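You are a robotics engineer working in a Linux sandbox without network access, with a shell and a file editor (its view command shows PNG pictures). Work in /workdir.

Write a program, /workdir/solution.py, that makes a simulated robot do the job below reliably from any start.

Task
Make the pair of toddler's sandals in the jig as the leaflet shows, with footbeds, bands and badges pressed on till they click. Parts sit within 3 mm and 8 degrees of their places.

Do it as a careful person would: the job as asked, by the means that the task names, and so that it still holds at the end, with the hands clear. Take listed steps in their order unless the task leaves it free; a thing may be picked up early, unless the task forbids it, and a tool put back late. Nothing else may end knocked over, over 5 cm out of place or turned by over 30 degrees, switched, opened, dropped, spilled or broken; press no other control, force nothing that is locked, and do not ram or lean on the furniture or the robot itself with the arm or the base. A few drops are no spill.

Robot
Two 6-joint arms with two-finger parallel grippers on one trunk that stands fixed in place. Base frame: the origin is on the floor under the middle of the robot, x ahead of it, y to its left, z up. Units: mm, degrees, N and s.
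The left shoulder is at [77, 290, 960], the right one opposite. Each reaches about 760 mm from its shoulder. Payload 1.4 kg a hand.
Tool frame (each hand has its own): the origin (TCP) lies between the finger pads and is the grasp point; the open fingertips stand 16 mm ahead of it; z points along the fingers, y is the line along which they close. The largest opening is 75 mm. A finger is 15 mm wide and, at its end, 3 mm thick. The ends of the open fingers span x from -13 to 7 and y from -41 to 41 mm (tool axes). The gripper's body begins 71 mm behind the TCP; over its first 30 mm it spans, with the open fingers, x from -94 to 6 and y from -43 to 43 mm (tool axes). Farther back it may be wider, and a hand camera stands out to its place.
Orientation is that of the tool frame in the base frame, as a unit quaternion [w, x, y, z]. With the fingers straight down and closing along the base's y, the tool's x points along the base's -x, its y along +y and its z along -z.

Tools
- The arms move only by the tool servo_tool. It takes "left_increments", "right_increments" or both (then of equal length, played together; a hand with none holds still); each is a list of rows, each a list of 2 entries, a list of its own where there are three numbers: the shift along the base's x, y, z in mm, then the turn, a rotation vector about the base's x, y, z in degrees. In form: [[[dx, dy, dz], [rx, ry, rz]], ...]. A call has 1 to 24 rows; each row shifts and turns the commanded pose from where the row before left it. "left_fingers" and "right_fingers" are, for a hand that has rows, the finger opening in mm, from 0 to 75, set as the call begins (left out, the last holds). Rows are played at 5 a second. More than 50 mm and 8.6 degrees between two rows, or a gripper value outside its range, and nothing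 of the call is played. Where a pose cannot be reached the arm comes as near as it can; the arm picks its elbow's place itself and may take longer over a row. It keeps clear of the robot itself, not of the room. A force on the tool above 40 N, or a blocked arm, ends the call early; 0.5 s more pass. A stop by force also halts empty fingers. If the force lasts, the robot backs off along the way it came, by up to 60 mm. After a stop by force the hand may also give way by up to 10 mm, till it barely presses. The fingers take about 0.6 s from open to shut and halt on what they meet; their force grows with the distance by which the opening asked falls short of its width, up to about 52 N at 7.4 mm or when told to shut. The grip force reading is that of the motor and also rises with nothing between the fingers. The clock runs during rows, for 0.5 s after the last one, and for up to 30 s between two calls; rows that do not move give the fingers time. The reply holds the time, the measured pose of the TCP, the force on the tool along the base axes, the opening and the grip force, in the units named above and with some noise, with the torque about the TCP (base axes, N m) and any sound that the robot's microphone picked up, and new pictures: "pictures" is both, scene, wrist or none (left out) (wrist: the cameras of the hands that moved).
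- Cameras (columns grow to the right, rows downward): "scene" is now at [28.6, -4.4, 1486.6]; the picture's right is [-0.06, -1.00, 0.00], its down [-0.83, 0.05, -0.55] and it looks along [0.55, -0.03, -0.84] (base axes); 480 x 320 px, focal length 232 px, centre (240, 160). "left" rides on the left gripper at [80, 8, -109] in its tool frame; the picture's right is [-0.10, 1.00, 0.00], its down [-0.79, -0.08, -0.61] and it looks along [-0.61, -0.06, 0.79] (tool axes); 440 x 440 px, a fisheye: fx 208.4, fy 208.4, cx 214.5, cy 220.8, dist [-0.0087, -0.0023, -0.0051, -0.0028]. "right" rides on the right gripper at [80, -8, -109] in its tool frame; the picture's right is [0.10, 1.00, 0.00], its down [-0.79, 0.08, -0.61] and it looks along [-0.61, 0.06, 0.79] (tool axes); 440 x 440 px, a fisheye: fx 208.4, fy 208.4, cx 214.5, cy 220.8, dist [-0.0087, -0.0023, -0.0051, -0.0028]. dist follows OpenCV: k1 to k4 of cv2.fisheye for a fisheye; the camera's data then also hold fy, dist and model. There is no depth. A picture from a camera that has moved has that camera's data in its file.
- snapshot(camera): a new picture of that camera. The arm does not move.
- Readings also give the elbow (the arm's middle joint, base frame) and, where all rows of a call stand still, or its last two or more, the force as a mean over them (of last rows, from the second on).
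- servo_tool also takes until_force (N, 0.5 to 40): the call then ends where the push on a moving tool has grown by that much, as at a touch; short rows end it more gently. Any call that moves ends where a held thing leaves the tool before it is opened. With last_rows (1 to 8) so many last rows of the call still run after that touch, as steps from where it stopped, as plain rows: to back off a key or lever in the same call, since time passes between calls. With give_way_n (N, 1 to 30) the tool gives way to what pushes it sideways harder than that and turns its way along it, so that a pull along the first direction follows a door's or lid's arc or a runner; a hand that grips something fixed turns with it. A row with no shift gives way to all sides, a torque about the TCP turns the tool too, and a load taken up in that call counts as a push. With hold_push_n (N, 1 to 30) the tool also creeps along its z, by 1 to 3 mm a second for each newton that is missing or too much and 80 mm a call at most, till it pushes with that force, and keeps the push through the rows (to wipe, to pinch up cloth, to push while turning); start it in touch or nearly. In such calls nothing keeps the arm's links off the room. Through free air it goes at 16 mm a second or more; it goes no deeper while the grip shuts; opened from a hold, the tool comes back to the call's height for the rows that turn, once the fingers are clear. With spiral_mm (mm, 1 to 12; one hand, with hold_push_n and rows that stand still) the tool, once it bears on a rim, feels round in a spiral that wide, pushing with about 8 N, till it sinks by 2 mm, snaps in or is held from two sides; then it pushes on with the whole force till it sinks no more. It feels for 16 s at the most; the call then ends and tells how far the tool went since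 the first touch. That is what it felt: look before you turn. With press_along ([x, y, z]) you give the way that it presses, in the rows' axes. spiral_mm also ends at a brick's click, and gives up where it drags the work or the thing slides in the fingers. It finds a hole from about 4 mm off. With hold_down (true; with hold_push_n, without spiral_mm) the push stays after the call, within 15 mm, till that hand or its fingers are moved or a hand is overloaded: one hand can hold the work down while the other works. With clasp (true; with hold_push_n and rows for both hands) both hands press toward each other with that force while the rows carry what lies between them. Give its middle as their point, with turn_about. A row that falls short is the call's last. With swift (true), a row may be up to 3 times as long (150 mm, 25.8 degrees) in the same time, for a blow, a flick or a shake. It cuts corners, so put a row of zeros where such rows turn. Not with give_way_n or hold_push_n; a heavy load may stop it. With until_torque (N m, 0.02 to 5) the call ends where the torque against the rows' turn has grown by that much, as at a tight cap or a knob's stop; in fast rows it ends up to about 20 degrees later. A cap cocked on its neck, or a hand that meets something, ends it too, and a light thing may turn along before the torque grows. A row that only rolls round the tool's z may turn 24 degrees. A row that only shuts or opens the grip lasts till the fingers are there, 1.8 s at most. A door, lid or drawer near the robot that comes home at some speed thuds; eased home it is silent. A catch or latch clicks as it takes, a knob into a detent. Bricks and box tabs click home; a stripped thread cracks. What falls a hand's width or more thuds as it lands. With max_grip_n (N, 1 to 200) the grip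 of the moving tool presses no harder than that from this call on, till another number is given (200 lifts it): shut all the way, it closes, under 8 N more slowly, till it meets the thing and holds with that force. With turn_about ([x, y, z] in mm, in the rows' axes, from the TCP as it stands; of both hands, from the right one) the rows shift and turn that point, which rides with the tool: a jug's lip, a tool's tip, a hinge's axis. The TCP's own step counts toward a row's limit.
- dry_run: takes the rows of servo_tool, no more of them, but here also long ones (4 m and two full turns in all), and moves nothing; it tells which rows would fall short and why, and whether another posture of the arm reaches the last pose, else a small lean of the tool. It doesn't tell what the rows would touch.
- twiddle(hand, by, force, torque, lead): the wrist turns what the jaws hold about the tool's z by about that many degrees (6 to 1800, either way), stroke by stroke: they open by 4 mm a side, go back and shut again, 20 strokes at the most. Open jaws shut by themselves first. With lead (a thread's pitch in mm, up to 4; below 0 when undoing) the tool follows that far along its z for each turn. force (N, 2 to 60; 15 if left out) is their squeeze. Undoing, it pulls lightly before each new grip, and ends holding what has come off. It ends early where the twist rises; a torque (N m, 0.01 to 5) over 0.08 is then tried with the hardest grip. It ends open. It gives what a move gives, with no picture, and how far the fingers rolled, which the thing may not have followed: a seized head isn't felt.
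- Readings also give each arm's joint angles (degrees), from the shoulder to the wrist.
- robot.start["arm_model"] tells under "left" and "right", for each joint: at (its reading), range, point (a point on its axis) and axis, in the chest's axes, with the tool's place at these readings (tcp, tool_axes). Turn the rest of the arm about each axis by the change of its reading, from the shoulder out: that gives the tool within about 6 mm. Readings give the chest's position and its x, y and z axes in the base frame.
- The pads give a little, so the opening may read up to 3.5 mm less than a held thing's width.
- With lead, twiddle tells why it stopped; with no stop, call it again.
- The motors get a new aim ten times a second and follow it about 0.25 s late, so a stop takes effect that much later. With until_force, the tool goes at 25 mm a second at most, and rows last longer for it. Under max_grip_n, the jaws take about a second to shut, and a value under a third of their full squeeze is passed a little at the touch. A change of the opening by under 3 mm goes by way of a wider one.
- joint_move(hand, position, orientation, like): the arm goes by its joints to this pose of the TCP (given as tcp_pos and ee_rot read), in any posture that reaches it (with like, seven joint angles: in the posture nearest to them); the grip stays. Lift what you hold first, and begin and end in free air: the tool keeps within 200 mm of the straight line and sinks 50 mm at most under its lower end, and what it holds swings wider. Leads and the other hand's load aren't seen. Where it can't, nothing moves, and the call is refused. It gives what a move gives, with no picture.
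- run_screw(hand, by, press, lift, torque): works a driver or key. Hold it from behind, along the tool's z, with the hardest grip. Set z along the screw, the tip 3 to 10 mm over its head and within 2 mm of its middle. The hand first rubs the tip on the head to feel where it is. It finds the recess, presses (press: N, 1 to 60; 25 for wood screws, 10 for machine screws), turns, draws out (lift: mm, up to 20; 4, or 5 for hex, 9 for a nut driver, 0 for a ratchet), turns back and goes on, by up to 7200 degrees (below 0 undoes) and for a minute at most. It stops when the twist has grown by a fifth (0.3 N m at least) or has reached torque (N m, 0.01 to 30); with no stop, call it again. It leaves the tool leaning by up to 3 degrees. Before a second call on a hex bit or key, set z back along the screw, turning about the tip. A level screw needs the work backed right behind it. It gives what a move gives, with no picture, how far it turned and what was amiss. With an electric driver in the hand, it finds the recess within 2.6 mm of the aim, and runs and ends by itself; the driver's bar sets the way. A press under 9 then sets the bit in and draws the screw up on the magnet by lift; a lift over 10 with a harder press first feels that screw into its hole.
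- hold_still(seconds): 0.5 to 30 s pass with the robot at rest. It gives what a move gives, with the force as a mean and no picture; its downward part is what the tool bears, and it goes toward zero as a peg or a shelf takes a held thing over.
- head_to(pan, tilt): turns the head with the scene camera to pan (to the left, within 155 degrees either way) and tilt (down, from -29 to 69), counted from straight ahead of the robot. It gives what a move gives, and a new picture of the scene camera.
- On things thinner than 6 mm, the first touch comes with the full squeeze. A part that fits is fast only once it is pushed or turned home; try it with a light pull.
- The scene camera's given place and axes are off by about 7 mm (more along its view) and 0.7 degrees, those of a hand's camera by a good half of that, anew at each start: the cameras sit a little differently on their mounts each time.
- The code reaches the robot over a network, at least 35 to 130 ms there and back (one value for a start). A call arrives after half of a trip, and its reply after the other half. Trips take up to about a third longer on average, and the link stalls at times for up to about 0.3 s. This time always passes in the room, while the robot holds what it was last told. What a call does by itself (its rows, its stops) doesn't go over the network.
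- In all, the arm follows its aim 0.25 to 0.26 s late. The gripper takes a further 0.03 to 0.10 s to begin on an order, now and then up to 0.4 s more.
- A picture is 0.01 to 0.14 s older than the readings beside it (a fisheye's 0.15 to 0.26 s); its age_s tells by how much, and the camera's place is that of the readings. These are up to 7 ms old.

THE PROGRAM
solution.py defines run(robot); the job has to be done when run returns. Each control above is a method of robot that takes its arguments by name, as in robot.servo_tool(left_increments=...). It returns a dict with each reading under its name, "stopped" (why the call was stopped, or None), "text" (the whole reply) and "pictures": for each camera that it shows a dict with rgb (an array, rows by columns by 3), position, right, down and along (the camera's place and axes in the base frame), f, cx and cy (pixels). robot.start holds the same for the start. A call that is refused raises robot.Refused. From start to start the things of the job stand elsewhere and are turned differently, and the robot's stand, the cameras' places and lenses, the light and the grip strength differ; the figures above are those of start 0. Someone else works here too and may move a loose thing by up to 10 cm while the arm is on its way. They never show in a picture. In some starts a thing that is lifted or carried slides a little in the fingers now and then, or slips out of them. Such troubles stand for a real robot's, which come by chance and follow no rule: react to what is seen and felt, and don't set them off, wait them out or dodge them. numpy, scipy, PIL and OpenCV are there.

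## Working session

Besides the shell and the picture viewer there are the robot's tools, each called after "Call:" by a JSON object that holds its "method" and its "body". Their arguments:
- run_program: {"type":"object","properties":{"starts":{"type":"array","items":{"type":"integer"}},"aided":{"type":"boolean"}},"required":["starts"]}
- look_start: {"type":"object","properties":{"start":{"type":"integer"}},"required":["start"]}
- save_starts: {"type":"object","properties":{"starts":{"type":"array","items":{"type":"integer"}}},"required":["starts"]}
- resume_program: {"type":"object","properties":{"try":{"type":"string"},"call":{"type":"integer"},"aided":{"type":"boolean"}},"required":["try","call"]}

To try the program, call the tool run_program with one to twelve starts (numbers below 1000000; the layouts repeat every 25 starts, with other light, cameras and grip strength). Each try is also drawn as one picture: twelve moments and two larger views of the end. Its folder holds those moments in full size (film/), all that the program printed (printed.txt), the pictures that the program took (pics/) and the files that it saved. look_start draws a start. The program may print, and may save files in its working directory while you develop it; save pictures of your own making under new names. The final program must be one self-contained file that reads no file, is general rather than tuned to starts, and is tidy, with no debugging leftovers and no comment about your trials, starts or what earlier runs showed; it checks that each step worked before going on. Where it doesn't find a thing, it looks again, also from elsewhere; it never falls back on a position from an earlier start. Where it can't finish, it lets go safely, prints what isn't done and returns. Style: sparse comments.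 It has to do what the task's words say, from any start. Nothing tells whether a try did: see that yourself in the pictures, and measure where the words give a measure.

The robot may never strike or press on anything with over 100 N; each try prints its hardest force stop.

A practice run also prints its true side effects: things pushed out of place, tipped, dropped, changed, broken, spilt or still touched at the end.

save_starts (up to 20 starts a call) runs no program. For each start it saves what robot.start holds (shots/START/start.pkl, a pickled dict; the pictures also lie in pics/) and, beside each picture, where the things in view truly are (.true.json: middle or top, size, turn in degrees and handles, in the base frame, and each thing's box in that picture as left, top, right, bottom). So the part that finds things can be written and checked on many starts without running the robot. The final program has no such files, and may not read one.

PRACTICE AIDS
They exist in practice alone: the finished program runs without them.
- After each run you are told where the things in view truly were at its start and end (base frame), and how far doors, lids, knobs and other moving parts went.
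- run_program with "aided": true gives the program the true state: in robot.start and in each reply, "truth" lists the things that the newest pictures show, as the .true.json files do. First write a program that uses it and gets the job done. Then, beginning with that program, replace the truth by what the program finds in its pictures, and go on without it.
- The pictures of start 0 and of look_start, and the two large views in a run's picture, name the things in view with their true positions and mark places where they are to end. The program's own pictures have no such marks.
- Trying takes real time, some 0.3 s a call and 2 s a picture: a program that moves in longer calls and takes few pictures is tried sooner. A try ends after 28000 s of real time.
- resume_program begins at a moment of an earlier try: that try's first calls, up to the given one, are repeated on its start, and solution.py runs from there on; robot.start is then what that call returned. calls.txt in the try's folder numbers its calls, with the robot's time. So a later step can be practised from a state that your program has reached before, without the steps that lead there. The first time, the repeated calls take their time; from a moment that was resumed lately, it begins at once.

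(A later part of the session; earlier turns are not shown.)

```bash
cd /workdir && cat src/e_parts.py src/f_bench.py
```

```text
# ---------------------------------------------------------------- the parts list

LEANS = (12, 20, 4, 28, -5, 34, 40, 45, -14, 49, -24, 55, -33, 61, 67)
Grip = collections.namedtuple('Grip', 'x y yaw width tips final skew', defaults=[True, 0])


class Grasp:
    """A grip with the fingers at one lean.

    T is the tool's pose in the piece's frame, and squared is that once the pads have turned a skewed piece.
    The grip on a piece that has tipped over is given in a level frame.
    """

    def __init__(self, grip, lean, level=EYE):
        self.width, self.final, self.lean, self.turning = grip.width, grip.final, lean, level is not EYE
        T = hand_pose((grip.x, grip.y, 0), grip.yaw, lean) @ pose(-PINCH)
        self.squared = level @ lifted(T, grip.tips - put(T, TIP_CORNERS)[:, 2].min())
        self.T = at(grip.x, grip.y, 0, grip.skew) @ at(-grip.x, -grip.y, 0) @ self.squared
        self.opening, self.excess = min(grip.width + 18 + abs(grip.skew), 75), 3 + abs(grip.skew) / 2
        self.cost = abs(lean - 14) / 30 + max(-lean, 0) / 12 + abs(grip.skew) / 5


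class Piece(Part):
    """A part of the sandals: where it belongs on its support, and how it is handled.

    entry is how far above its seat it first meets the support. A grip that is not final only
    serves to move it about the bench. pads are points on its top to press on. hooks are rounds
    (x, y, radius) whose edge a fingertip can draw it by; those of no radius are pockets.
    """

    def __init__(self, belief, name, shape, support, seat, entry, grips, pads=((0, 0),), hooks=(), clicks=False):
        super().__init__(belief, name, shape)
        self.support, self.seat, self.entry, self.clicks = support, seat, entry, clicks
        self.grasps = [Grasp(grip, lean) for lean in LEANS for grip in grips]
        self.pads, self.hooks = [(x, y, shape.height) for x, y in pads], hooks
        self.side = 1 if name.startswith('left') else -1
        self.last_seen = self.ground = None
        self.covered = False

    def goal(self):
        return self.support.pose() @ self.seat

    def astray(self):
        """How far each corner is from its place."""
        T, goal, corners = self.pose(), self.goal(), self.shape.corners
        turn = heading(T) - heading(goal)
        return size(put(T, corners) - put(goal @ at(0, 0, 0, turn - wrap(turn, self.shape.period or 0.01)), corners))

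    def standing(self):
        """Whether it stands on the bench as it was delivered."""
        return tilt_of(self.pose()) < 6 and abs(self.pose()[2, 3] - TABLE - self.shape.floor) < 2

    def tipped(self):
        return tilt_of(self.pose()) > 40

    def turning_grasps(self):
        """Grasps whose jaws close along a line that the tipped piece can be righted about."""
        T, small = self.pose(), self.shape.small
        corners = put(T, self.shape.corners)
        low, height = corners[:, 2].min(), np.ptp(corners[:, 2])
        lines = [np.cross(UP, T[:3, 2])] if tilt_of(T) < 150 else [T[:3, 1], T[:3, 0]][:1 + small]
        for (x, y, _), turn, tips, lean in itertools.product(
                lines, (-90, 90), (max(height / 2 - 7, 2), height - 8)[:1 + small], range(-38, 53, 6)):
            level = at(*self.centre()[:2], low, np.degrees(np.arctan2(y, x)) + turn)
            yield Grasp(Grip(0, 0, 0, np.ptp(corners @ level[:3, 1]), tips, False), lean, inv(T) @ level)

    def stack(self):
        """The piece and all that it will rest on."""
        return [self] + (self.support.stack() if isinstance(self.support, Piece) else [self.support])

    def lose(self):
        self.last_seen = self.centre()
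        self.base = self.holder = None


def across(shape, yaw, tips):
    """The grip on a small shape where it is widest."""
    x, y, _ = put(at(0, 0, 0, -yaw), shape.corners).T
    return Grip(*put(at(0, 0, 0, yaw), (x[np.abs(y) > y.max() - 0.05].mean(), 0, 0))[:2], yaw, np.ptp(y), tips)


def parts_list(belief, jig):
    """The pieces in the leaflet's order."""
    steps = [[] for _ in range(6)]
    for side, word, low, high, badge in ((1, 'left', 'orange', 'teal', ('star', 'yellow', 5, 6.5)),
                                         (-1, 'right', 'teal', 'orange', ('flower', 'purple', 6, 8.3))):
        def add(step, name, *details, **options):
            steps[step].append(Piece(belief, f'{word} {name}', *details, **options))
            return steps[step][-1]

        def waist(tips):
            return [Grip(-30, 0, yaw, 64.5, tips) for yaw in (0, 180)]

        pads = [(6, 0), (52, -20 * side), (-83, 0)]
        sole = add(0, 'sole', foot_shape('white', SOLE_HEIGHT, POCKETS, side), jig,
                   at(SEAT_X, side * SEAT_Y, PLATE_HEIGHT), RIM_HEIGHT, waist(8.5), pads, [(MODULE_X, 0, 0), (CUSHION_X, 0, 0)])
        for name, shape, x, yaws in (('light module', MODULE, MODULE_X, (0, 90)), ('squeaker', SQUEAKER, SQUEAKER_X, (0,)),
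                                     ('heel cushion', CUSHION, CUSHION_X, (0,))):
            add(1, name, shape, sole, at(x, 0, SOLE_HEIGHT - POCKET), POCKET,
                [across(shape, yaw, POCKET + 1) for yaw in yaws], hooks=[(0, 0, size(shape.corners[:, :2]).max())])
        bed = add(2, 'footbed', foot_shape('blue', BED_HEIGHT, SLOTS, side), sole, at(0, 0, SOLE_HEIGHT), 9,
                  waist(3), pads, [(-65, 0, 28), (-15, 0, 34), (28, 0, 39), (55, -11 * side, 25)], clicks=True)
        for step, name, shape, x, span, tips in (
                (3, 'low band', band_shape(low, 69, 46, 29.4), LOW_X, 69, 16),
                (4, 'high band', band_shape(high, 60, 58, 37.7, [circle(0, 0, 4, 16)]), HIGH_X, 60, 23)):
            band = add(step, name, shape, bed, at(x, 0, BED_HEIGHT - TAB), TAB,
                       [Grip(0, 0, 0, span, tips), Grip(0, 8 - span / 2, 90, 28, shape.height - 22, False)]
                       + [Grip(0, -6, 90, 28, shape.height - 15, False, skew) for skew in (0, -24, 24)], clicks=True)
        shape = badge_shape(*badge[1:])
        add(5, f'{badge[0]} badge', shape, band, at(0, 0, band.shape.height - 6), 6,
            [across(shape, yaw + shape.period / 4 * (badge[2] % 2), 7.5) for yaw in range(0, 360, np.gcd(shape.period, 180))],
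            clicks=True)
    return [piece for step in steps for piece in step]


# ---------------------------------------------------------------- the bench

WALL = 540.0
BADGE_SPACING = 61.0
Sighting = collections.namedtuple('Sighting', 'score shape T weight')


def clearance(points, things, T):
    """How far the points keep from the things around a hand at T."""
    return min((shape.distance(where, points) for shape, where in things
                if size(put(where, shape.middle) - T[:3, 3]) < 170 + shape.radius), default=np.inf)


class Bench:
    """What is known about the jig and the things around it, and the looking that tells it."""

    def __init__(self, robot):
        self.robot, self.belief = robot, Belief()
        self.arms = [Arm(robot, self.belief, name) for name in ('left', 'right')]
        self.pieces, self.fixed, self.obstacles, self.failures = [], [], {}, []
        self.vantages = itertools.cycle(((0, 0, 300), (40, -70, 260), (-30, 60, 240)))
        self.busy = self.jig = self.leaflet = None

    def park(self, arm):
        self.go(arm, arm.rest, width=75)

    def go(self, arm, T, **options):
        """Take the hand to T, round the leaflet; a load is carried low, a bare hand goes over everything."""
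        load = put(arm.held.local(), arm.held.shape.samples[::4, :3]) if arm.held else np.zeros((0, 3))
        points = np.vstack([hand_points(round(arm.width) if arm.held else 75), load])
        things = self.things([arm.held]) + self.rims()
        top = max([put(where, shape.corners)[:, 2].max() for shape, where in things] + [TABLE + 65])

        def rise(P):
            placed = put(P, points)
            if not arm.held:
                return max(top + 25 - placed[:, 2].min(), 0)
            under = relief[tuple(np.clip(np.int32(placed[:, :2].T / 5 + 200), 0, 399))]
            return 20 + arm.held.shape.radius / 10 + (under - placed[:, 2]).max()

        relief = np.full((400, 400), TABLE)
        for shape, where in things if arm.held else ():
            corners = put(where, shape.corners)
            mask = cv2.fillConvexPoly(np.zeros((400, 400), np.uint8), cv2.convexHull(np.int32(corners[:, 1::-1] / 5 + 200)), 1)
            relief = np.maximum(relief, cv2.dilate(mask, cv2.getStructuringElement(cv2.MORPH_ELLIPSE, (11, 11))) * corners[:, 2].max())
        arm.travel(T, rise, lambda P: self.inside(put(P, points)) > 15, **options)

    def inside(self, points):
        """How far the points keep from the wall and the leaflet."""
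        if self.jig is None:
            return np.inf
        return min(WALL - put(inv(self.jig), points)[:, 1].max(), LEAFLET.distance(self.leaflet, points) - 6)

    def in_sight(self, arm, T, point):
        """Whether the camera of a hand at T sees the point past the robot's own platform."""
        x, y, z = put(inv(arm.world(self.belief.x)), np.linspace(put(T, MOUNT[arm.side][:3, 3]), point, 24)).T
        return not np.any((x < 166) & (np.abs(y) < 450) & (z < 850))

    def mishaps(self, arm, T):
        """How often things have lately gone wrong with the hand over that place, turned that way."""
        return sum(hand is arm and size(F[:2, 3] - T[:2, 3]) < 20 and size(gap(F, T)[3:]) < 6 for hand, F in self.failures)

    def use(self, arm):
        """Get the other arm out of the way."""
        if self.busy not in (None, arm):
            self.park(self.busy)
        self.busy = arm

    def find_jig(self):
        for pan in (None, 0, 25, -25):
            reply = self.robot.snapshot(camera='scene') if pan is None else self.robot.head_to(pan=pan, tilt=58)
            rgb = reply['pictures']['scene']['rgb'] + 1.0
            view = View(reply['pictures']['scene'], np.median(rgb / rgb.sum(axis=2, keepdims=True), axis=(0, 1)))
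            score, T = self.match_plate(view, [], at(490, 0, TABLE), 450)
            if score > 0.7:
                return self.set_jig(T, view)
        raise Trouble('the jig is not in sight')

    def match_plate(self, view, solids, near, within):
        found = [match_blob(view, blob, PLATE, TABLE, solids) for blob in view.blobs('wood') if blob.sum() > 600]
        found = [(score, at(*T[:3, 3], wrap(heading(T), 180))) for score, T in found]
        return max((item for item in found if size(gap(near, item[1]) * (1, 1, 0, 0, 0, within / 20)) < within),
                   key=lambda item: item[0], default=(0, EYE))

    def set_jig(self, T, view):
        self.jig = T
        self.fixed = [Part(self.belief, 'jig', PLATE, T)]
        self.fixed += [Part(self.belief, 'rim', rim_shape(side), T @ at(SEAT_X, side * SEAT_Y, PLATE_HEIGHT))
                       for side in (1, -1)]
        self.pieces = parts_list(self.belief, self.fixed[0])
        self.obstacles = {NEXT_JOB: T}
        for arm in self.arms:
            arm.pivot = T
        self.arms[0].rest = hand_pose((270, min(T[1, 3] + WALL - 130, 480), 1020), 10, 8)
        # The leaflet's stand is what hides the bench behind the jig.
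        grid = np.mgrid[0:view.light.shape[1]:2, 0:view.light.shape[0]:2].reshape(2, -1).T
        x, y = put(inv(T), view.on_level(grid, TABLE))[:, :2].T
        grid = grid[(x > 120) & (x < 340) & (np.abs(y) < 330)]
        rays, seen = view.rays(grid), view.like('table')[grid[:, 1], grid[:, 0]] < 0.5
        p = climb(lambda p: overlap(LEAFLET.blocks(T @ at(p[0], p[1], 0, p[2]), view.T[:3, 3], rays), seen),
                  np.array([255.0, 0, 0]), (2, 3, 0.6), (4,) * 7 + (2, 2, 2, 1, 1, 1))[1]
        self.leaflet = T @ at(p[0], p[1], 0, p[2])

    def viewpoint(self, arm, point, distance, swing, lean, roll=0.0):
        """A tool pose whose camera has the point in clear view, below the fingers."""
        back = np.array([0.24, 0, -0.97]) * distance - (80, 0, -109)
        return hand_pose(point, arm.bearing(point) + swing, lean, roll) @ pose(back)

    def calibrate(self, arm):
        """Learn the camera's mount from the fingers and the arm's errors from views of the jig."""
        self.use(arm)
        centre = put(self.jig, (-10, 0, PLATE_HEIGHT))
        views = [self.viewpoint(arm, centre, *choice) for choice in itertools.product(
            (280, 240), (0, -35, 35, -70, 70), (5, 15, 25, 35, 45), (0, -12, 12))]
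        views = [T for T in views if T[2, 3] > TABLE + 115 and self.room(T, 75, []) > 40]
        for k in range(6):
            ranked = sorted(views, key=lambda T: 8 * T[2, 2] - arm.doubt(T)) if k else views
            self.go(arm, next(T for T in ranked if arm.reaches(T, 10)))
            view = arm.snapshot()
            if k < 2:
                track(arm, view, [], reaches=(12, 10, 8, 6, 4, 3, 2, 2), fingers=True)
            if k == 0:
                score, T = self.match_plate(view, arm.solids(), self.jig, 90)
                if score > 0.6:
                    self.belief.x[arm.stand] += gap(T, self.jig)
            track(arm, view, self.fixed[:1], self.fixed, reaches=(24, 18, 12, 8, 6, 4, 3, 2))
            track(arm, view, self.fixed[1:], fingers=k > 1)

    def known(self):
        return [piece for piece in self.pieces if piece.base is not None]

    def things(self, ignore):
        return [(p.shape, p.pose()) for p in self.known() + self.fixed[:1] if p not in ignore] + list(self.obstacles.items())

    def rims(self):
        return [(rim.shape, rim.pose()) for rim in self.fixed[1:]]

    def room(self, T, width, things):
        """How far a hand at T keeps from the wall, the leaflet, the bench and the things on it."""
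        points = put(T, hand_points(round(width)))
        return min(self.inside(points), points[hand_points(round(width))[:, 2] < -30, 2].min() - TABLE,
                   clearance(points, things, T))

    def space(self, shape, T, things, floor=TABLE):
        """How far a shape that lies at T keeps from the things around it and from the bench's edges."""
        def outline(shape, T):
            return put(T, shape.samples[::3, :3]) * (1, 1, 0) + (0, 0, floor + 4)

        points = outline(shape, T)
        x, y, _ = put(inv(self.jig), points).T
        gaps = [self.inside(points), x.min() + 240, 510 - y.max()]
        for other, where in things:
            if size(put(where, other.middle) - T[:3, 3]) < other.radius + shape.radius + 50:
                gaps += [other.distance(where, points), shape.distance(T, outline(other, where))]
        return min(gaps)

    def look_at(self, point, distance, swings=(0, -25, 25, -50, 50)):
        """Bring a camera to where it sees the point well; returns that arm and the view."""
        for arm in sorted(self.arms, key=lambda a: abs(point[1] - 300 * a.side) - 150 * (a is self.busy)):
            for farther, lean, swing in itertools.product((0, 50, 110), (8, 16, 24, 32, 40, 48), swings):
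                T = self.viewpoint(arm, point, distance + farther, swing, lean)
                if (arm.reaches(T, 8) and T[2, 3] > TABLE + 75 and self.in_sight(arm, T, point) and not self.mishaps(arm, T)
                        and self.room(T, 75, self.things([])) > 20):
                    self.use(arm)
                    self.go(arm, T, width=75)
                    return arm, arm.snapshot()
        raise Trouble('no camera gets a view of that place')

    def on_bench(self, point):
        x, y, _ = put(inv(self.jig), point)
        return -260 < x < 300 and -610 < y < 530 and LEAFLET.distance(self.leaflet, [point]) > -5

    def backdrop(self, colour):
        """What may be taken for a piece of that colour: the leaflet, and the floor and wall beyond the bench."""
        return [(BEYOND, self.jig), (LEAFLET, self.leaflet)] * (colour == 'white')

    def sightings(self, arm, view, shapes, near=None, within=np.inf):
        """For each blob in the view that no known piece explains, the shapes that it may be."""
        found, solids, eye = [], arm.solids(), view.T[:3, 3]
        for colour in sorted({shape.colour for shape in shapes}):
            known = [(p.shape, p.pose()) for p in self.known() if p.shape.colour == colour]
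            for blob in view.blobs(colour, self.backdrop(colour)):
                pixels = np.argwhere(blob)[:, ::-1]
                point = view.on_level(pixels.mean(axis=0), TABLE + 15)
                area = len(pixels) * (size(point - eye) / view.focal[0]) ** 2
                if not self.on_bench(point) or (near is not None and size(point[:2] - near[:2]) > within):
                    continue
                if hidden(eye, view.rays(pixels[::len(pixels) // 60 + 1]), np.inf, known).mean() > 0.3:
                    continue
                for shape in shapes:
                    if shape.colour == colour and 0.2 < area / shape.radius ** 2 < 5:
                        score, T = match_blob(view, blob, shape, TABLE + shape.floor, solids + self.backdrop(colour))
                        rays = put(T, shape.corners) - eye
                        shown = np.mean(view.shows(view.project(eye + rays)) & ~hidden(eye, rays, 1, solids))
                        if score > 0.4:
                            found.append(Sighting(score, shape, T, shown ** 3 * (350 / size(T[:3, 3] - eye)) ** 2))
        return found

    def survey(self):
        """Look over the whole bench and give each missing piece the blob that fits it best."""
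        found, wanted = [], [piece for piece in self.pieces if piece.base is None]
        dx, dy, distance = next(self.vantages)
        for y, x in ((380, -130), (380, 110), (170, 110), (130, -130), (-130, -130), (-170, 110), (-390, 110), (-390, -130)):
            arm, view = self.look_at(put(self.jig, (x + dx, y + dy, 0)), distance)
            found += self.sightings(arm, view, {piece.shape for piece in wanted})
        places = []
        for item in sorted(found, key=lambda item: -item.weight * item.score ** 6):
            same = [place for place in places if place[0].shape.colour == item.shape.colour
                    and size(place[0].T[:2, 3] - item.T[:2, 3]) < 14 + 0.45 * item.shape.radius]
            same[0].append(item) if same else places.append([item])
        flowers = [place[0].T[:2, 3] for place in places if place[0].shape.colour == 'purple']
        offers = []
        for (k, place), piece in itertools.product(enumerate(places), wanted):
            items = [item for item in place if item.shape is piece.shape]
            if items:
                T = items[0].T
                weights = np.array([item.weight * item.score ** 4 for item in items])
                score = weights @ [item.score for item in items] / (weights.sum() + 0.02)
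                if piece.shape.floor:
                    # The badges stand side by side in their holder.
                    score += 0.3 * any(abs(size(T[:2, 3] - flower) - BADGE_SPACING) < 9 for flower in flowers)
                offers.append((score + 2e-5 * piece.side * put(inv(self.jig), T[:3, 3])[1], k, piece, T))
        taken = set()
        for score, k, piece, T in sorted(offers, key=lambda offer: -offer[0]):
            if score > 0.45 and not {k, piece} & taken:
                taken |= {k, piece}
                self.sight(piece, T)
                say('survey', piece.name, score, T[:3, 3], heading(T))
        badges = [piece.centre() for piece in self.known() if piece.shape.floor]
        if len(badges) == 2 and HOLDER not in self.obstacles:
            self.obstacles[HOLDER] = at(*np.mean(badges, axis=0)[:2], TABLE, heading(self.jig))

    def sight(self, piece, T):
        if piece.shape.floor:
            T = at(*T[:3, 3], heading(self.jig))
        piece.locate(T, (6, 6, 0.2, 0.1, 0.1, 8 * bool(piece.shape.period)))
        piece.ground = TABLE + (HOLDER.height if piece.shape.floor else 0)

    def resight(self, arm, view, piece):
        """Look for a missing piece near where it was."""
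        found = self.sightings(arm, view, [piece.shape], piece.last_seen, 190)
        best = max(found, key=lambda item: item.score * item.weight ** 0.1, default=None)
        say('resight', piece.name, [(round(item.score, 2), round(item.weight, 2), item.T[:3, 3]) for item in found])
        if best and best.score > 0.56 and best.weight > 0.3:
            self.sight(piece, best.T)

    def register(self, arm, view, reaches):
        """Fit the jig and what is built in it."""
        parts = self.fixed + [p for p in self.pieces if p.done and not (p.shape.small or p.covered)]
        track(arm, view, parts, self.known(), reaches)
        say('watch', {p.name: p.share and round(float(p.share), 2) for p in parts}, self.belief.x[arm.local])

    def stray(self, arm, view, shape, near, lines):
        """The silhouette of the likeliest blob of the shape's colour that no known piece explains.

        It must lie near that point and on the earlier lines of sight.
        """
        eye, found = view.T[:3, 3], []
        ignore = [(p.shape, nudge(p.pose(), np.r_[shift, 0, 0, 0])) for p in self.known() if p.shape.colour == shape.colour
                  for shift in lattice((-2, 2, 2), (-2, 2, 2), (-2, 2, 2))] + self.backdrop(shape.colour)
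        for blob in view.blobs(shape.colour, ignore):
            ray = unit(view.rays(np.argwhere(blob)[:, ::-1]).mean(axis=0))
            point = meeting(lines + [(eye, ray)])
            area = blob.sum() * (size(point - eye) / view.focal[0] / shape.radius) ** 2
            if (0.25 < area < 8 and self.on_bench(point) and size(point[:2] - near[:2]) < 190 and -15 < point[2] - TABLE < 130
                    and size(np.cross(point - eye, ray)) < 6 + shape.radius / 2):
                found.append((blob.sum() / (size(point[:2] - near[:2]) + 60), blob))
        if found:
            return Silhouette(view, max(found, key=lambda item: item[0])[1], arm.solids() + ignore, self.things([]))

    def hunt(self, piece):
        """Look from three sides for a piece that may have tipped over or landed on something."""
        shape, near, views, looks, lines = piece.shape, piece.last_seen, [], [], []
        for distance, swings in ((270, (0, -25, 25, -50, 50)), (180, (-45, -30, -15, 0, 25)), (180, (45, 30, 15, 0, -25)),
                                 (150, (0, -15, 15, -30, 30))):
            arm, view = self.look_at(near, distance, swings)
            if size(near[:2] - self.jig[:2, 3]) < 200:
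                self.register(arm, view, (7, 5, 4, 3, 2, 2))
            look = self.stray(arm, view, shape, near, lines)
            if look and look.seen.any():
                views.append(view)
                looks.append(look)
                lines.append(look.line(look.seen))
                near = meeting(lines)
        if len(looks) < 2:
            return
        on_plate = int(PLATE.distance(self.jig, [(*near[:2], TABLE + 5)]) < 0)
        floor = TABLE + PLATE_HEIGHT * on_plate

        def likeliest(tilts, resting):
            upright = match_views(looks, shape, (0,), floor, resting)
            tipped = match_views(looks, shape, tilts, floor, resting) if tilts else upright
            say('hunt', piece.name, len(looks), resting, upright[0], tipped[0], put(upright[1], shape.middle), heading(upright[1]), put(tipped[1], shape.middle), tipped[1][:3, 2])
            return upright if upright[0] > tipped[0] - (0.06 if shape.small and not resting else 0.03) else tipped

        score, T = likeliest((10, 35, 60, 90) + (130, 170) * (180 in shape.rests), False)
        resting = self.space(shape, T, self.things(self.fixed[:on_plate]) + self.rims(), floor) > -1
        if resting:
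            score, T = likeliest(shape.rests, True)
        if shape in (MODULE, SQUEAKER) and upside_down(views, shape, T):
            T = T @ pose((0, 0, shape.height), (0, 180, 0))
        if score > 0.55:
            turn = heading(T) - heading(self.jig)
            piece.locate(T @ at(0, 0, 0, wrap(turn, shape.period or 360) - turn), (1.5, 1.5, 1, 1, 1, 3))
            piece.ground = TABLE if resting and not on_plate else None
            if tilt_of(T) < 10 and abs(T[2, 3] - TABLE - shape.floor) < 5 and self.space(shape, T, [(PLATE, self.jig)]) > -5:
                self.sight(piece, at(*T[:2, 3], TABLE + shape.floor, heading(T)))

    def find(self, piece):
        if piece.last_seen is not None:
            self.hunt(piece)
        if piece.base is None:
            self.survey()
        if piece.base is None:
            raise Trouble(f'the {piece.name} is not in sight')

    def tint(self, arm, view, piece):
        """How much of a piece the view shows, and how much of that has its colour."""
        points = put(piece.pose(), (piece.shape.samples[::2, :3] - piece.shape.middle) * 0.85 + piece.shape.middle)
        pixels, eye = view.project(points), view.T[:3, 3]
        solids = arm.solids() + [(p.shape, p.pose()) for p in self.known() if p is not piece]
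        shown = view.shows(pixels) & ~hidden(eye, points - eye, 1, solids)
        return shown.mean(), sample(view.like(piece.shape.colour), pixels[shown]).mean() if shown.any() else 0.0

    def notice(self, arm, view):
        """Keep up with loose pieces that someone has moved."""
        for piece in [p for p in self.known() if not p.done and not p.holder and size(p.centre() - view.T[:3, 3]) < 300]:
            shown, tint = self.tint(arm, view, piece)
            if shown > 0.7 and tint < 0.08:
                say('gone', piece.name)
                piece.lose()
                self.resight(arm, view, piece)

    def tell_apart(self, arm, view, piece):
        """Swap the places of two like-coloured pieces if this one is in truth the other."""
        for other in self.pieces:
            if other.shape.colour == piece.shape.colour and other is not piece and not other.done:
                here, piece.base = piece.base, None
                found = self.sightings(arm, view, [piece.shape, other.shape], here[:3, 3], 45)
                piece.base = here
                say('apart', piece.name, [(item.shape is piece.shape, round(item.score, 3)) for item in found])
                best = max(found, key=lambda item: item.score + 0.03 * (item.shape is piece.shape), default=None)
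                if best and best.shape is other.shape and best.score > 0.85:
                    piece.lose() if other.base is None else self.sight(piece, other.pose())
                    self.sight(other, best.T)
                    raise Trouble(f'that is the {other.name}')

    def fitted(self, arm, view, piece):
        """The share of the piece's edges that the last fit found; none where its colour is missing."""
        return (piece.share or 0.0) * (self.tint(arm, view, piece)[1] > 0.15)

    def confirm(self, arm, view, piece):
        """Fit a loose piece to the view, where it is believed to lie or else where its colour shows."""
        def fits(least):
            saved = self.belief.save()
            parts = [piece] + self.fixed[:int(size(piece.centre()[:2] - self.jig[:2, 3]) < 260)]
            track(arm, view, parts, self.known() + self.fixed, (9, 6, 4, 3, 2, 2))
            say('confirm', piece.name, piece.share or 0, piece.centre(), 'tint', self.tint(arm, view, piece))
            if self.fitted(arm, view, piece) > least:
                return True
            self.belief.restore(saved)
            piece.lose()

        standing = piece.standing()
        if self.tint(arm, view, piece)[0] < 0.2 or fits(0.5 if not standing else 0.6 if piece.shape.small else 0.72):
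            return
        if standing:
            self.resight(arm, view, piece)
        if piece.base is None or not fits(0.5):
            raise Trouble(f'the {piece.name} is not where it was')

    def refit(self, arm, view, piece, sigma):
        """Fit a piece that may have slid up or down and shifted by about sigma."""
        others = [p for p in self.known() if p.done or not piece.holder]
        saved, back = self.belief.save(), (arm.tool() if piece.holder else EYE)[:3, :3].T
        up, right = np.r_[back @ UP, 0, 0, 0], np.r_[0, 0, 0, back @ view.T[:3, 0]]
        # A piece that stays put in the hand looks the same each time, so only its first picture counts.
        seen = piece.share is not None
        track(arm, view, [piece], others, (3, 2, 2))
        share, extent = self.fitted(arm, view, piece), piece.extent
        best = share + 0.1, share, saved if seen else self.belief.save(), None
        for shift, pitch in itertools.product((0, -3.5, 3.5, -7, 7), (0,) if piece.shape.small else (0, -9, 9)):
            if best[0] > 0.9 + 0.1 * (shift == pitch == 0):
                break
            self.belief.restore(saved)
            # The outline of a small piece tells next to nothing of its distance and its tilt.
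            noise = np.minimum(sigma, (0.7, 0.7, 0.7, 0.5, 0.5, 9)) if piece.shape.small else sigma
            self.belief.loosen(piece.cells, np.vstack([np.diag(noise), 2.5 * up]))
            self.belief.x[piece.cells] += up * shift + right * pitch
            track(arm, view, [piece], others, (7, 4, 3, 2))
            share = self.fitted(arm, view, piece)
            score = share * min(1, (piece.extent + 3) / (extent + 1))
            best = max(best, (score, share, self.belief.save(), (shift, pitch)), key=lambda fit: fit[0])
        piece.share = best[1]
        self.belief.restore(best[2])
        say('refit', piece.name, best[1], best[3], self.belief.x[piece.cells])

    def examine(self, piece):
        arm, view = self.look_at(piece.centre(), 190)
        if len(self.failures) > 1 and piece.ground and not piece.shape.small:
            self.tell_apart(arm, view, piece)
        self.confirm(arm, view, piece)
        self.notice(arm, view)
```

```bash
cd /workdir && cat src/g_plan.py
```

```text
# ---------------------------------------------------------------- planning

def awkwardness(point):
    """How far a place is from where either arm works best."""
    return abs(np.hypot(point[0] - 60, abs(point[1]) - 300) - 385)


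class Planner(Bench):
    """Chooses arms, grasps and spots."""
    margin = 5.0

    def cost(self, arm, T, width, things, margin=None):
        """How awkward it is to have the hand at T; infinite where it cannot be there."""
        margin = margin or self.margin
        if size(T[:2, 3] - self.arms[arm.side > 0].rest[:2, 3]) < 260 + 2 * margin:
            return np.inf
        if not (arm.reaches(T, margin) and arm.reaches(lifted(T, 55), margin) and self.in_sight(arm, T, T[:3, 3])):
            return np.inf
        room = self.room(T, width, things)
        if room < margin / 4 - 0.5 or put(T, TIP_CORNERS)[:, 2].min() - abs(T[2, 1]) * width / 2 < TABLE + 0.5:
            return np.inf
        q, span = arm.joints(T)
        strain = (q[5] / 110) ** 2 + max(span - 480, 0) / 30 + 12 * T[2, 1] ** 2 * (width > 0)
        sight = put(T, np.linspace(PINCH, MOUNT[arm.side][:3, 3], 16)[1:])
        return 6 / np.clip(room, 0.5, 12) + strain + 1.5 * self.mishaps(arm, T) + 4 * (clearance(sight, things, T) < 0)

    def cheapest(self, arm, piece, where, G, width, things, margin=None):
        """The least cost of holding the piece at a place with the tool at G, and the twin pose that has it."""
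        # A badge is best kept turned as its holder has it.
        return min(((self.cost(arm, where @ twin @ G, width, things, margin) + 10 * bool(k and piece.shape.floor), twin)
                    for k, twin in enumerate(piece.shape.twins())), key=lambda item: item[0])

    def around(self, piece):
        """What the hand must keep clear of at the piece."""
        in_place = size(piece.pose()[:3, 3] - piece.goal()[:3, 3]) < 25 and not piece.tipped()
        things = self.things(piece.stack() if in_place else [piece])
        return [thing for thing in things if thing[0] is not HOLDER or not piece.shape.floor]

    def holds(self, piece, where, things, choices=None):
        """The costs of the arms and grasps that can have the piece at a place."""
        costs = {(arm, grasp): self.cheapest(arm, piece, where, grasp.T, grasp.opening, things)[0] + grasp.cost
                 for arm, grasp in choices or itertools.product(self.arms, piece.grasps)}
        return {choice: cost for choice, cost in costs.items() if cost < np.inf}

    def places(self, piece):
        """Places on the bench, the handiest first."""
        here = piece.centre()[:2]
        places = [here] + [put(self.jig, (x, y, 0))[:2] for x in range(-200, 161, 20) for y in range(-460, 461, 20)]
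        return sorted((p for p in places if awkwardness(p) < 170),
                      key=lambda p: size(p - here) / 4 + size(p - self.jig[:2, 3]) / 4 + awkwardness(p))

    def spots(self, piece):
        """Free poses in which the piece can stand on the bench."""
        things = self.things([piece])
        for least, stride in ((16, 2), (8, 1)):
            for place, yaw in itertools.product(self.places(piece)[::stride], range(0, piece.shape.period or 1, 20)):
                spot = at(*place, TABLE, yaw) @ pose(-piece.shape.middle * (1, 1, 0))
                if self.space(piece.shape, spot, things) > least:
                    yield spot

    def stations(self, arm, piece):
        """Free places, each turned the way that lets the hand lean far both forward and back."""
        things, hands = self.things([piece]), [Grasp(Grip(0, 0, 0, 0, 4), lean).T for lean in (-32, 46)]
        for least, place, swing in itertools.product((38, 22), self.places(piece)[::2], (0, -45, 45, -90, 90)):
            station = at(*place, TABLE, arm.bearing(place) + swing)
            if (all(self.cost(arm, station @ T, 75, things) < 5 for T in hands)
                    and self.space(piece.shape, station, things) > least):
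                yield station

    def righted(self, arm, piece, grasp, station):
        """The cost and the pose of laying a piece down at a station, as upright as that grasp allows."""
        shape, things, choices = piece.shape, self.things([piece]), []
        for lean in range(-46, 59, 4):
            T = station @ Grasp(Grip(0, 0, 0, 0, 1), lean).T
            T = lifted(T, max(TABLE - put(T @ inv(grasp.T), shape.corners)[:, 2].min(), 0))
            tilt = tilt_of(T @ inv(grasp.T))
            fall = min(abs(tilt - rest) for rest in shape.rests + (0,) * (not shape.floor))
            choices.append((tilt / 10 + fall / (8 if shape.small else 4), T))
        return min(((cost + self.cost(arm, T, grasp.opening, things) / 3, T @ inv(grasp.T)) for cost, T in choices),
                   key=lambda choice: choice[0])

    def plan_turn(self, piece):
        """An arm, a grasp and a spot that right a tipped piece, or else bring it to where that can be done."""
        plans, things = [], self.around(piece)
        for arm in self.arms:
            takes = [(self.cost(arm, piece.pose() @ grasp.T, grasp.opening, things), grasp) for grasp in piece.turning_grasps()]
            takes = [take for take in takes if take[0] < np.inf]
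            for station in itertools.islice(self.stations(arm, piece), 1 if takes else 0):
                for cost, grasp in takes:
                    more, spot = self.righted(arm, piece, grasp, station)
                    plans.append((cost / 3 + more + (piece.pose() @ grasp.T)[2, 3] / 5, arm, grasp, spot))
        return min((plan for plan in plans if plan[0] < np.inf), key=lambda plan: plan[0], default=[None])[1:]

    def plan(self, piece):
        """An arm and a grasp for the piece, and a spot where it must be taken anew, if any."""
        if not piece.tipped():
            return self.plan_fit(piece)
        return piece.shape.floor and self.plan_fit(piece) or self.plan_turn(piece)

    def plan_fit(self, piece):
        takes = self.holds(piece, piece.pose(), self.around(piece))
        gives = self.holds(piece, piece.goal(), self.things(piece.stack()),
                           [(arm, grasp) for arm in self.arms for grasp in piece.grasps if grasp.final])
        # The wrist yields when leaning fingers press down.
        gives = {choice: cost + max(choice[1].lean - 20, 0) / 4 for choice, cost in gives.items()}
        plans = [(takes[choice] + gives[choice], *choice, None) for choice in takes if choice in gives]
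        loss = min([plan[0] for plan in plans], default=np.inf) - min(takes.values(), default=0) - min(gives.values(), default=0)
        # A badge cannot stand on the bench.
        if takes and gives and loss > 4.5 and not piece.shape.floor:
            choices = sorted(takes, key=takes.get)[:8] + sorted(gives, key=gives.get)[:5]
            for spot in self.spots(piece):
                costs = self.holds(piece, spot, self.things([piece]), choices)
                first = [(takes[choice] + costs[choice], *choice) for choice in costs if choice in takes]
                second = [gives[choice] + costs[choice] for choice in costs if choice in gives]
                if first and second:
                    cost, arm, grasp = min(first, key=lambda item: item[0])
                    plans.append((cost + min(second) + 3, arm, grasp, spot))
                if len(plans) > 8:
                    break
        return min(plans, key=lambda plan: plan[0], default=[None])[1:]

    def pointing(self, point, things, way=STILL[:3], yaw=None):
        """The cost, arm and pose that put the shut fingertips on a point and draw them along a way."""
        best = np.inf, None, None
        for arm, lean, spin in itertools.product(self.arms, (8, 22, 35, 45, 52, 58, 63), (0, 90, -90)):
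            for swing in (0, -45, 45, -90, 90) if yaw is None else [wrap(yaw - arm.bearing(point))]:
                penalty = lean / (25 if way.any() else 8) + abs(swing) / 60 + abs(spin) / 90
                if penalty < best[0]:
                    T = hand_pose(point, arm.bearing(point) + swing, lean) @ pose((0, 0, -TIP), (0, 0, spin))
                    T = lifted(T, point[2] - put(T, TIP_CORNERS)[:, 2].min())
                    cost = penalty + self.cost(arm, T, 0, things, 3)
                    for share in (1, 0.5):
                        cost += cost < best[0] and self.cost(arm, pose(way * share) @ T, 0, things, 9) / 2
                    best = min(best, (cost, arm, T), key=lambda item: item[0])
        return best

    def strokes(self, piece):
        """Points to hook the piece at, ways to draw it, where it ends then and the yaw that the hand needs."""
        things, start = self.things([piece]), piece.pose()
        least = min(8, self.space(piece.shape, start, things) - 1)
        for (x, y, radius), side, turn in itertools.product(() if piece.tipped() else piece.hooks, range(0, 360, 20), (0, -30, 30)):
            ray = put(at(x, y, piece.shape.height - 5, side), lattice((radius, radius * 1.4 + 8, 12), (0, 0, 1), (0, 0, 1)))
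            point = next((p for p in ray if not radius or piece.shape.distance(EYE, [p]) > 7), None)
            if point is None or turn and radius < 20:
                continue
            yaw, end = heading(start) + side + turn, start
            step = put(at(0, 0, 0, yaw), (-10, 0, 0))
            for count in range(1, 10 if radius else 13):
                end = dragged(end, point if radius else (x, y, 0), piece.shape.middle, piece.shape.radius / 2, step)
                if self.space(piece.shape, end, things) < least:
                    break
                if count % 3 == 0:
                    yield put(start, point), step * (count + 1.2), end, yaw if radius else None

    def plan_drag(self, piece):
        """An arm, its pose at the piece and a way that draw the piece to where a hand can take it."""
        things, choices = self.things([piece]), []
        for point, way, end, yaw in sorted(self.strokes(piece), key=lambda stroke: awkwardness(stroke[2][:2, 3])):
            cost, arm, T = self.pointing(point, things, way, yaw)
            if arm:
                takes = self.holds(piece, end, things)
                ease = min(takes.values()) - min(len(takes), 8) if takes else 20
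                choices.append((ease + awkwardness(end[:2, 3]) / 30 + cost / 2 + size(way) / 100, arm, T, way, end))
            if len(choices) > 25:
                break
        return min(choices, key=lambda choice: choice[0], default=[None])[1:]

    def plan_room(self, piece):
        """A neighbour that is in the piece's way, an arm and a grasp for it, and a spot to move it to."""
        loose = [p for p in self.known() if p is not piece and not p.done and not p.shape.floor]
        for other in sorted(loose, key=lambda p: size(p.centre() - piece.centre()) + p.shape.radius)[:7]:
            here, other.base = other.base, None
            plan = self.plan(piece)
            other.base = here
            takes = plan and self.holds(other, other.pose(), self.around(other))
            for spot in self.spots(other) if takes else ():
                if min(size(spot[:2, 3] - T[:2, 3]) for T in (piece.pose(), plan[2]) if T is not None) > 170:
                    costs = self.holds(other, spot, self.things([other]), takes)
                    if costs and min(costs.values()) < 3:
                        return other, *min(costs, key=lambda choice: costs[choice] + takes[choice]), spot
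        return None
```

```bash
cd /workdir && cat src/h_work.py
```

```text
# ---------------------------------------------------------------- the work

HOVER = 22.0
IN_HAND = (0.6, 0.25, 0.6, 0.5, 0.6, 0.5)
SLIDE = (2.5, 0.3, 2.5, 0.5, 4, 0.5)
SEATED = (0.5, 0.5, 0.4, 0.2, 0.2, 0.5)
PECKS = (0, 0, -1.6, 1.6, -3.2, 3.2)
ATTEMPTS = 24


class Worker(Planner):
    """Picks the pieces, sets them in their places and presses them home."""

    def clicks(self):
        return sum(arm.clicks for arm in self.arms)

    def approach(self, arm, piece, G, height, width):
        """Bring the hand over a loose piece and look that it is still there."""
        T = piece.pose() @ G
        self.use(arm)
        self.go(arm, lifted(T, height), width=width)
        view = arm.snapshot()
        self.check_place(arm, view, piece)
        self.notice(arm, view)
        if self.cost(arm, piece.pose() @ G, width, self.around(piece), 1) == np.inf:
            raise Trouble(f'the {piece.name} needs another grasp')

    def check_place(self, arm, view, piece):
        before = piece.pose()
        self.confirm(arm, view, piece)
        # Of the poses that look alike, keep the one that the grasp was chosen for.
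        piece.base = piece.base @ min(piece.shape.twins(), key=lambda twin: size(gap(before, piece.pose() @ twin)[3:]))
        moved = gap(before, piece.pose())
        if size(moved[:3]) > 20 or size(moved[3:]) > 20:
            raise Trouble(f'the {piece.name} has been moved')

    def pick(self, piece, arm, grasp):
        twin = self.cheapest(arm, piece, piece.pose(), grasp.T, grasp.opening, self.around(piece))[1]
        G = twin @ grasp.T
        above = put(piece.pose(), piece.shape.corners)[:, 2].max() - put(piece.pose() @ G, TIP_CORNERS)[:, 2].min()

        def sink(height):
            if arm.move(lifted(piece.pose() @ G, height), until_force=14):
                raise Trouble(f'the fingers met something beside the {piece.name}')

        self.approach(arm, piece, G, above + HOVER, grasp.opening)
        sink(above + 5)
        if piece.shape.small and piece.ground and grasp.lean < 47:
            # A picture tells little about how far off a small thing is, so the fingertips feel for the bench.
            if arm.feel_down(arm.tips() - piece.ground + 24):
                say('touch', arm.tips() - piece.ground)
                if abs(arm.tips() - piece.ground) > 7:
                    raise Trouble(f'the fingers met something beside the {piece.name}')
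                self.belief.measure(lambda x: arm.tips(x) - piece.ground, 0.35)
            self.check_place(arm, arm.snapshot(), piece)
        else:
            self.check_place(arm, arm.snapshot(), piece)
            arm.settle(lifted(piece.pose() @ G, above + 4), 1.2)
            sink(0)
        for tries_left in (3, 2, 1, 0):
            arm.settle(piece.pose() @ G, 0.9)
            arm.play([STILL], width=0)
            say('grip', arm.width, grasp.width, gap(arm.tool(), piece.pose() @ G))
            # The arm may creep on while the fingers close.
            if not tries_left or size(gap(arm.tool(), piece.pose() @ G)[:3]) < (2.4 if piece.shape.small else 3.2):
                break
            arm.play([STILL], width=grasp.opening)
        if not -5 < arm.width - grasp.width < grasp.excess:
            arm.play([STILL], width=grasp.opening)
            piece.lose()
            raise Trouble(f'the fingers missed the {piece.name}')
        # The pads centre the piece and square it up; it keeps its place along them.
        off = gap(pose(PINCH), inv(arm.tool()) @ piece.pose() @ G @ pose(PINCH)) * (1, 0, 1, 0, 1, 0)
        piece.locate(nudge(pose(PINCH), off) @ pose(-PINCH) @ inv(twin @ grasp.squared), IN_HAND, arm)
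        arm.held, arm.holding, arm.grasp, arm.gripped = piece, arm.width, grasp, piece.base
        arm.shift((0, 0, 22))
        self.check_hold(arm)

    def check_hold(self, arm):
        piece = arm.held
        if arm.emptied():
            piece.lose()
            arm.held = None
            raise Trouble(f'the {piece.name} slipped out')

    def watch(self, arm, reaches=(5, 4, 3, 2, 2)):
        """Look at the held piece and at the work under it."""
        self.check_hold(arm)
        view = arm.snapshot()
        if arm.held:
            self.refit(arm, view, arm.held, SLIDE)
        self.register(arm, view, reaches)
        return view

    def release(self, arm):
        piece = arm.held
        piece.locate(piece.pose(), (1.5, 1.5, 1.5, 2, 2, 2))
        arm.held = None
        arm.play([STILL], width=arm.width + 14)
        arm.shift((0, 0, put(piece.pose(), piece.shape.corners)[:, 2].max() + 16 - arm.tips()))

    def set_down(self, piece, spots):
        """Lay the held piece on the first of the spots that is free and within reach."""
        arm = piece.holder
        for spot in spots:
            def cheapest():
                return self.cheapest(arm, piece, spot, inv(piece.local()), min(arm.width + 14, 75), self.things([piece]), 2)

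            if cheapest()[0] == np.inf:
                continue
            where = spot @ cheapest()[1]
            self.go(arm, lifted(where, 25) @ inv(piece.local()))
            self.notice(arm, self.watch(arm))
            if self.space(piece.shape, where, self.things([piece])) > 5 and cheapest()[0] < np.inf:
                arm.move(lifted(where, 6) @ inv(piece.local()), until_force=14)
                self.check_hold(arm)
                arm.feel_down(32)
                self.release(arm)
                if arm.grasp.turning or piece.shape.floor:
                    return piece.lose()
                return self.sight(piece, at(*piece.pose()[:2, 3], TABLE, heading(piece.pose())))
        piece.locate(arm.gripped, IN_HAND, arm)
        raise Trouble(f'there is no free spot for the {piece.name}')

    def put_aside(self, arm):
        piece = arm.held
        turned = (self.righted(arm, piece, arm.grasp, station)[1] for station in self.stations(arm, piece))
        self.set_down(piece, turned if arm.grasp.turning else self.spots(piece))

    def drag(self, piece, arm, T, way, end):
        G = inv(piece.pose()) @ T
        say('drag', piece.name, arm.name, way, end[:3, 3], heading(end), arm.joints(piece.pose() @ G)[0])
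        self.approach(arm, piece, G, 34, 0)
        arm.settle(lifted(piece.pose() @ G, 12), 1.0)
        arm.feel_down(13)
        arm.shift(way - (0, 0, 2), pace=5, until_force=18)
        say('dragged', arm.force, arm.tips())
        arm.shift((0, 0, 35))
        piece.lose()
        piece.last_seen = put(end, piece.shape.middle)

    def insert(self, piece):
        arm, clicks = piece.holder, self.clicks()

        def watch(*reaches):
            self.watch(arm, *reaches)
            if piece.share < 0.45:
                raise Trouble(f'the {piece.name} sits badly in the fingers')

        def cheapest():
            cost, twin = self.cheapest(arm, piece, piece.goal(), inv(piece.local()), min(arm.width + 14, 75),
                                       self.things(piece.stack()), 1)
            if cost == np.inf:
                raise Trouble(f'the {piece.name} cannot be put in as it is held')
            return twin

        def target(height):
            return lifted(piece.goal() @ twin, height) @ inv(piece.local())

        def proud():
            """How far its highest corner stands above where it belongs."""
            corners = piece.shape.corners
            return (put(piece.pose(), corners) - put(piece.goal() @ twin, corners))[:, 2].max()

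        def entered(aim, allowed):
            self.check_hold(arm)
            say('   miss', gap(piece.goal() @ twin, piece.pose()), proud(), arm.force, self.clicks() - clicks, arm.tips() - piece.goal()[2, 3] - piece.entry)
            if not (piece.clicks or piece.shape.small):
                watch()
            off = gap(piece.goal(), piece.pose())[:2] - aim[:2]
            return self.clicks() > clicks or size(off) < 3.5 and proud() < np.clip(allowed, piece.entry - 4.5, piece.entry - 2.2)

        def peck(spiral):
            # A picture tells least along its line of sight, so that is where the piece is tried.
            ahead = unit((piece.centre() - arm.camera()[:3, 3]) * (1, 1, 0))
            for k, offset in enumerate(PECKS):
                arm.unload()
                arm.settle(pose(ahead * offset) @ target(piece.entry + 3), 0.7, point=piece.local()[:3, 3])
                say('   near', offset, gap(piece.goal() @ twin, piece.pose()))
                arm.feel_down(proud() + 18, stray=2.5)
                if entered(ahead * offset, 2.8 + k):
                    return True
            if spiral:
                arm.settle(target(piece.entry + 2), 1.0, point=piece.local()[:3, 3])
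                arm.push(9, [STILL], spiral_mm=4)
                return entered(STILL, np.inf)

        twin = cheapest()
        self.go(arm, target(piece.entry + HOVER))
        watch((9, 6, 4, 3, 2, 2))
        for spiral in (False, False, True):
            twin = cheapest()
            arm.move(target(piece.entry + 6), until_force=14)
            watch()
            shown = piece.support.share or 0
            if peck(spiral):
                for twist in (0, 2.5, -2.5)[:1 if piece.shape.small else 3]:
                    if piece.clicks and self.clicks() <= clicks:
                        arm.push(16, [np.array([0, 0, 0, 0, 0, twist * k / 3]) for k in (1, 1, 1, -1, -1, -1)])
                        say('   pushed', gap(piece.goal() @ twin, piece.pose()), proud(), arm.force, self.clicks() - clicks)
                return self.release(arm)
            arm.unload()
            arm.shift((0, 0, piece.entry + 8))
            watch()
            if shown > 0.6 and (piece.support.share or 0) < 0.3:
                # It sticks in its support and has lifted that along.
                say('STUCK')
                arm.feel_down(piece.entry + 26)
                return self.release(arm)
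        raise Trouble(f'the {piece.name} does not go in')

    def inspect(self, piece):
        """How far the piece's corners are seen to be from their places."""
        for part in piece.stack()[1:-1]:
            self.belief.loosen(part.cells, (0.4, 0.4, 0.1, 0, 0, 0.25))
        view = self.watch(self.busy)
        piece.locate(piece.goal(), SEATED)
        piece.ground = None
        self.refit(self.busy, view, piece, (2, 2, 2, 3, 3, 3 * bool(piece.shape.period)))
        say('inspect', piece.name, piece.share, piece.astray().max(), gap(piece.goal(), piece.pose()))
        return piece.astray() + (0 if piece.share > 0.5 else np.inf)

    def press(self, piece):
        """Push a piece home with the shut fingertips."""
        clicks, things = self.clicks(), self.things(piece.stack())
        ways = sorted((self.pointing(put(piece.pose(), pad), things) for pad in piece.pads), key=lambda way: way[0])
        for arm, G in [(arm, inv(piece.pose()) @ T) for cost, arm, T in ways if cost < ways[0][0] + 2.5]:
            self.use(arm)
            self.go(arm, lifted(piece.pose() @ G, 20), width=0)
            self.watch(arm)
            arm.settle(lifted(piece.pose() @ G, 5), 1.0)
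            arm.feel_down(28)
            for options in ({'force': 16}, {'force': 24}) if piece.clicks else ({'force': 6, 'spiral_mm': 2},):
                if self.clicks() == clicks:
                    arm.push(**options)
            say('pressed', piece.name, arm.joints(arm.tool())[0], arm.force, self.clicks() - clicks)
            arm.shift((0, 0, 40), width=0)
            arm.play([STILL], width=60)
            if self.clicks() > clicks or not piece.clicks:
                return

    def fasten(self, last):
        """Press the piece, and others if a catch came undone, till each that should have clicked has."""
        pieces = [p for p in self.pieces[::-1] if p.clicks and (p.done or p is last)]
        lodged = self.inspect(last).mean() < last.entry - 2.5
        for piece in sorted(pieces, key=lambda p: p.side != last.side):
            if self.clicks() < len(pieces) and (lodged if piece is last else any(arm.popped for arm in self.arms)):
                self.press(piece)
                self.inspect(last)
        if self.clicks() < len(pieces):
            return False
        self.arms[0].clicks -= self.clicks() - len(pieces)
        for arm in self.arms:
            arm.popped = False
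        if last.astray().max() > 2.5 or last.share < 0.5:
            last.locate(last.goal(), SEATED)
        return True

    def bed(self, piece):
        """See that a piece without a catch lies home."""
        off = self.inspect(piece).max()
        if 3 < off < 15 and not piece.shape.small:
            self.press(piece)
            off = self.inspect(piece).max()
        return off < 3

    def secure(self, piece):
        piece.done = self.fasten(piece) if piece.clicks else self.bed(piece)
        piece.support.covered = piece.done and piece.shape.colour == 'blue'
        return piece.done

    def fetch(self, piece):
        """Take the piece up, or make it easier to take."""
        for self.margin in (5, 2.5, 1.2):
            plan = self.plan(piece)
            if self.margin == 5 and (not plan or len(self.failures) % 3 == 2):
                self.examine(piece)
                plan = self.plan(piece)
            plan = (piece, *plan) if plan else self.plan_room(piece)
            if plan:
                piece, arm, grasp, spot = plan
                say('plan', piece.name, arm.name, grasp.lean, grasp.width, self.margin, spot is not None and (spot[:3, 3], round(heading(spot)), round(tilt_of(spot))))
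                self.pick(piece, arm, grasp)
                return spot is None or self.set_down(piece, [spot])
            stroke = self.plan_drag(piece)
            if stroke:
                return self.drag(piece, *stroke)
        raise Trouble(f'the {piece.name} is out of reach')

    def advance(self, piece):
        """Take the next step that brings the piece nearer to its place."""
        for arm in self.arms:
            if arm.held and not (arm.held is piece and piece.shape.floor and arm.grasp.final):
                self.put_aside(arm)
        if piece.base is None:
            self.find(piece)
            if piece.astray().max() < 5 and self.secure(piece):
                return
        if piece.holder or self.fetch(piece):
            self.insert(piece)
            if not self.secure(piece):
                piece.lose()
                raise Trouble(f'the {piece.name} is not home')

    def recover(self):
        """Get the hands off the work."""
        for arm in self.arms:
            try:
                self.check_hold(arm)
                if arm.tips() < TABLE + 80:
                    arm.unload()
                    arm.shift((0, 0, 30))
            except Trouble as trouble:
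                print(trouble)

    def persist(self, step, *details):
        """Take a step till it returns something true, getting clear after each trouble."""
        for _ in range(ATTEMPTS):
            try:
                if step(*details):
                    return
            except Trouble as trouble:
                print(trouble)
                self.failures += [(arm, arm.tool()) for arm in self.arms if arm is self.busy]
                self.recover()
        raise Trouble('that step keeps failing')

    def fit(self, piece):
        self.persist(lambda: self.advance(piece) or piece.done)
        self.failures.clear()

    def prepare(self):
        steps = [functools.partial(self.park, arm) for arm in self.arms] + [self.find_jig]
        steps += [functools.partial(step, arm) for step in (self.park, self.calibrate) for arm in self.arms[::-1]]
        for step in steps + [self.survey]:
            self.persist(lambda: step() or True)

    def finish(self):
        """Let go of whatever is still held and take both hands away."""
        self.recover()
        for arm in sorted(self.arms, key=lambda arm: arm is not self.busy):
            for step in (lambda: arm.held and self.put_aside(arm),
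                         lambda: arm.held and arm.feel_down(arm.tips() - TABLE + 20),
                         lambda: arm.held and self.release(arm), lambda: self.park(arm)):
                try:
                    step()
                except Trouble as trouble:
                    print(trouble)


def run(robot):
    worker = Worker(robot)
    try:
        worker.prepare()
        for piece in worker.pieces:
            worker.fit(piece)
    except (Trouble, robot.Refused) as trouble:
        print(trouble)
    worker.finish()
    left = [piece.name for piece in worker.pieces if not piece.done]
    print('Not fitted: ' + (', '.join(left) or 'everything') if left or not worker.pieces else 'Both sandals are made.')


def say(*words):
    print(*(round(float(w), 2) if isinstance(w, float) else w for w in words))
```

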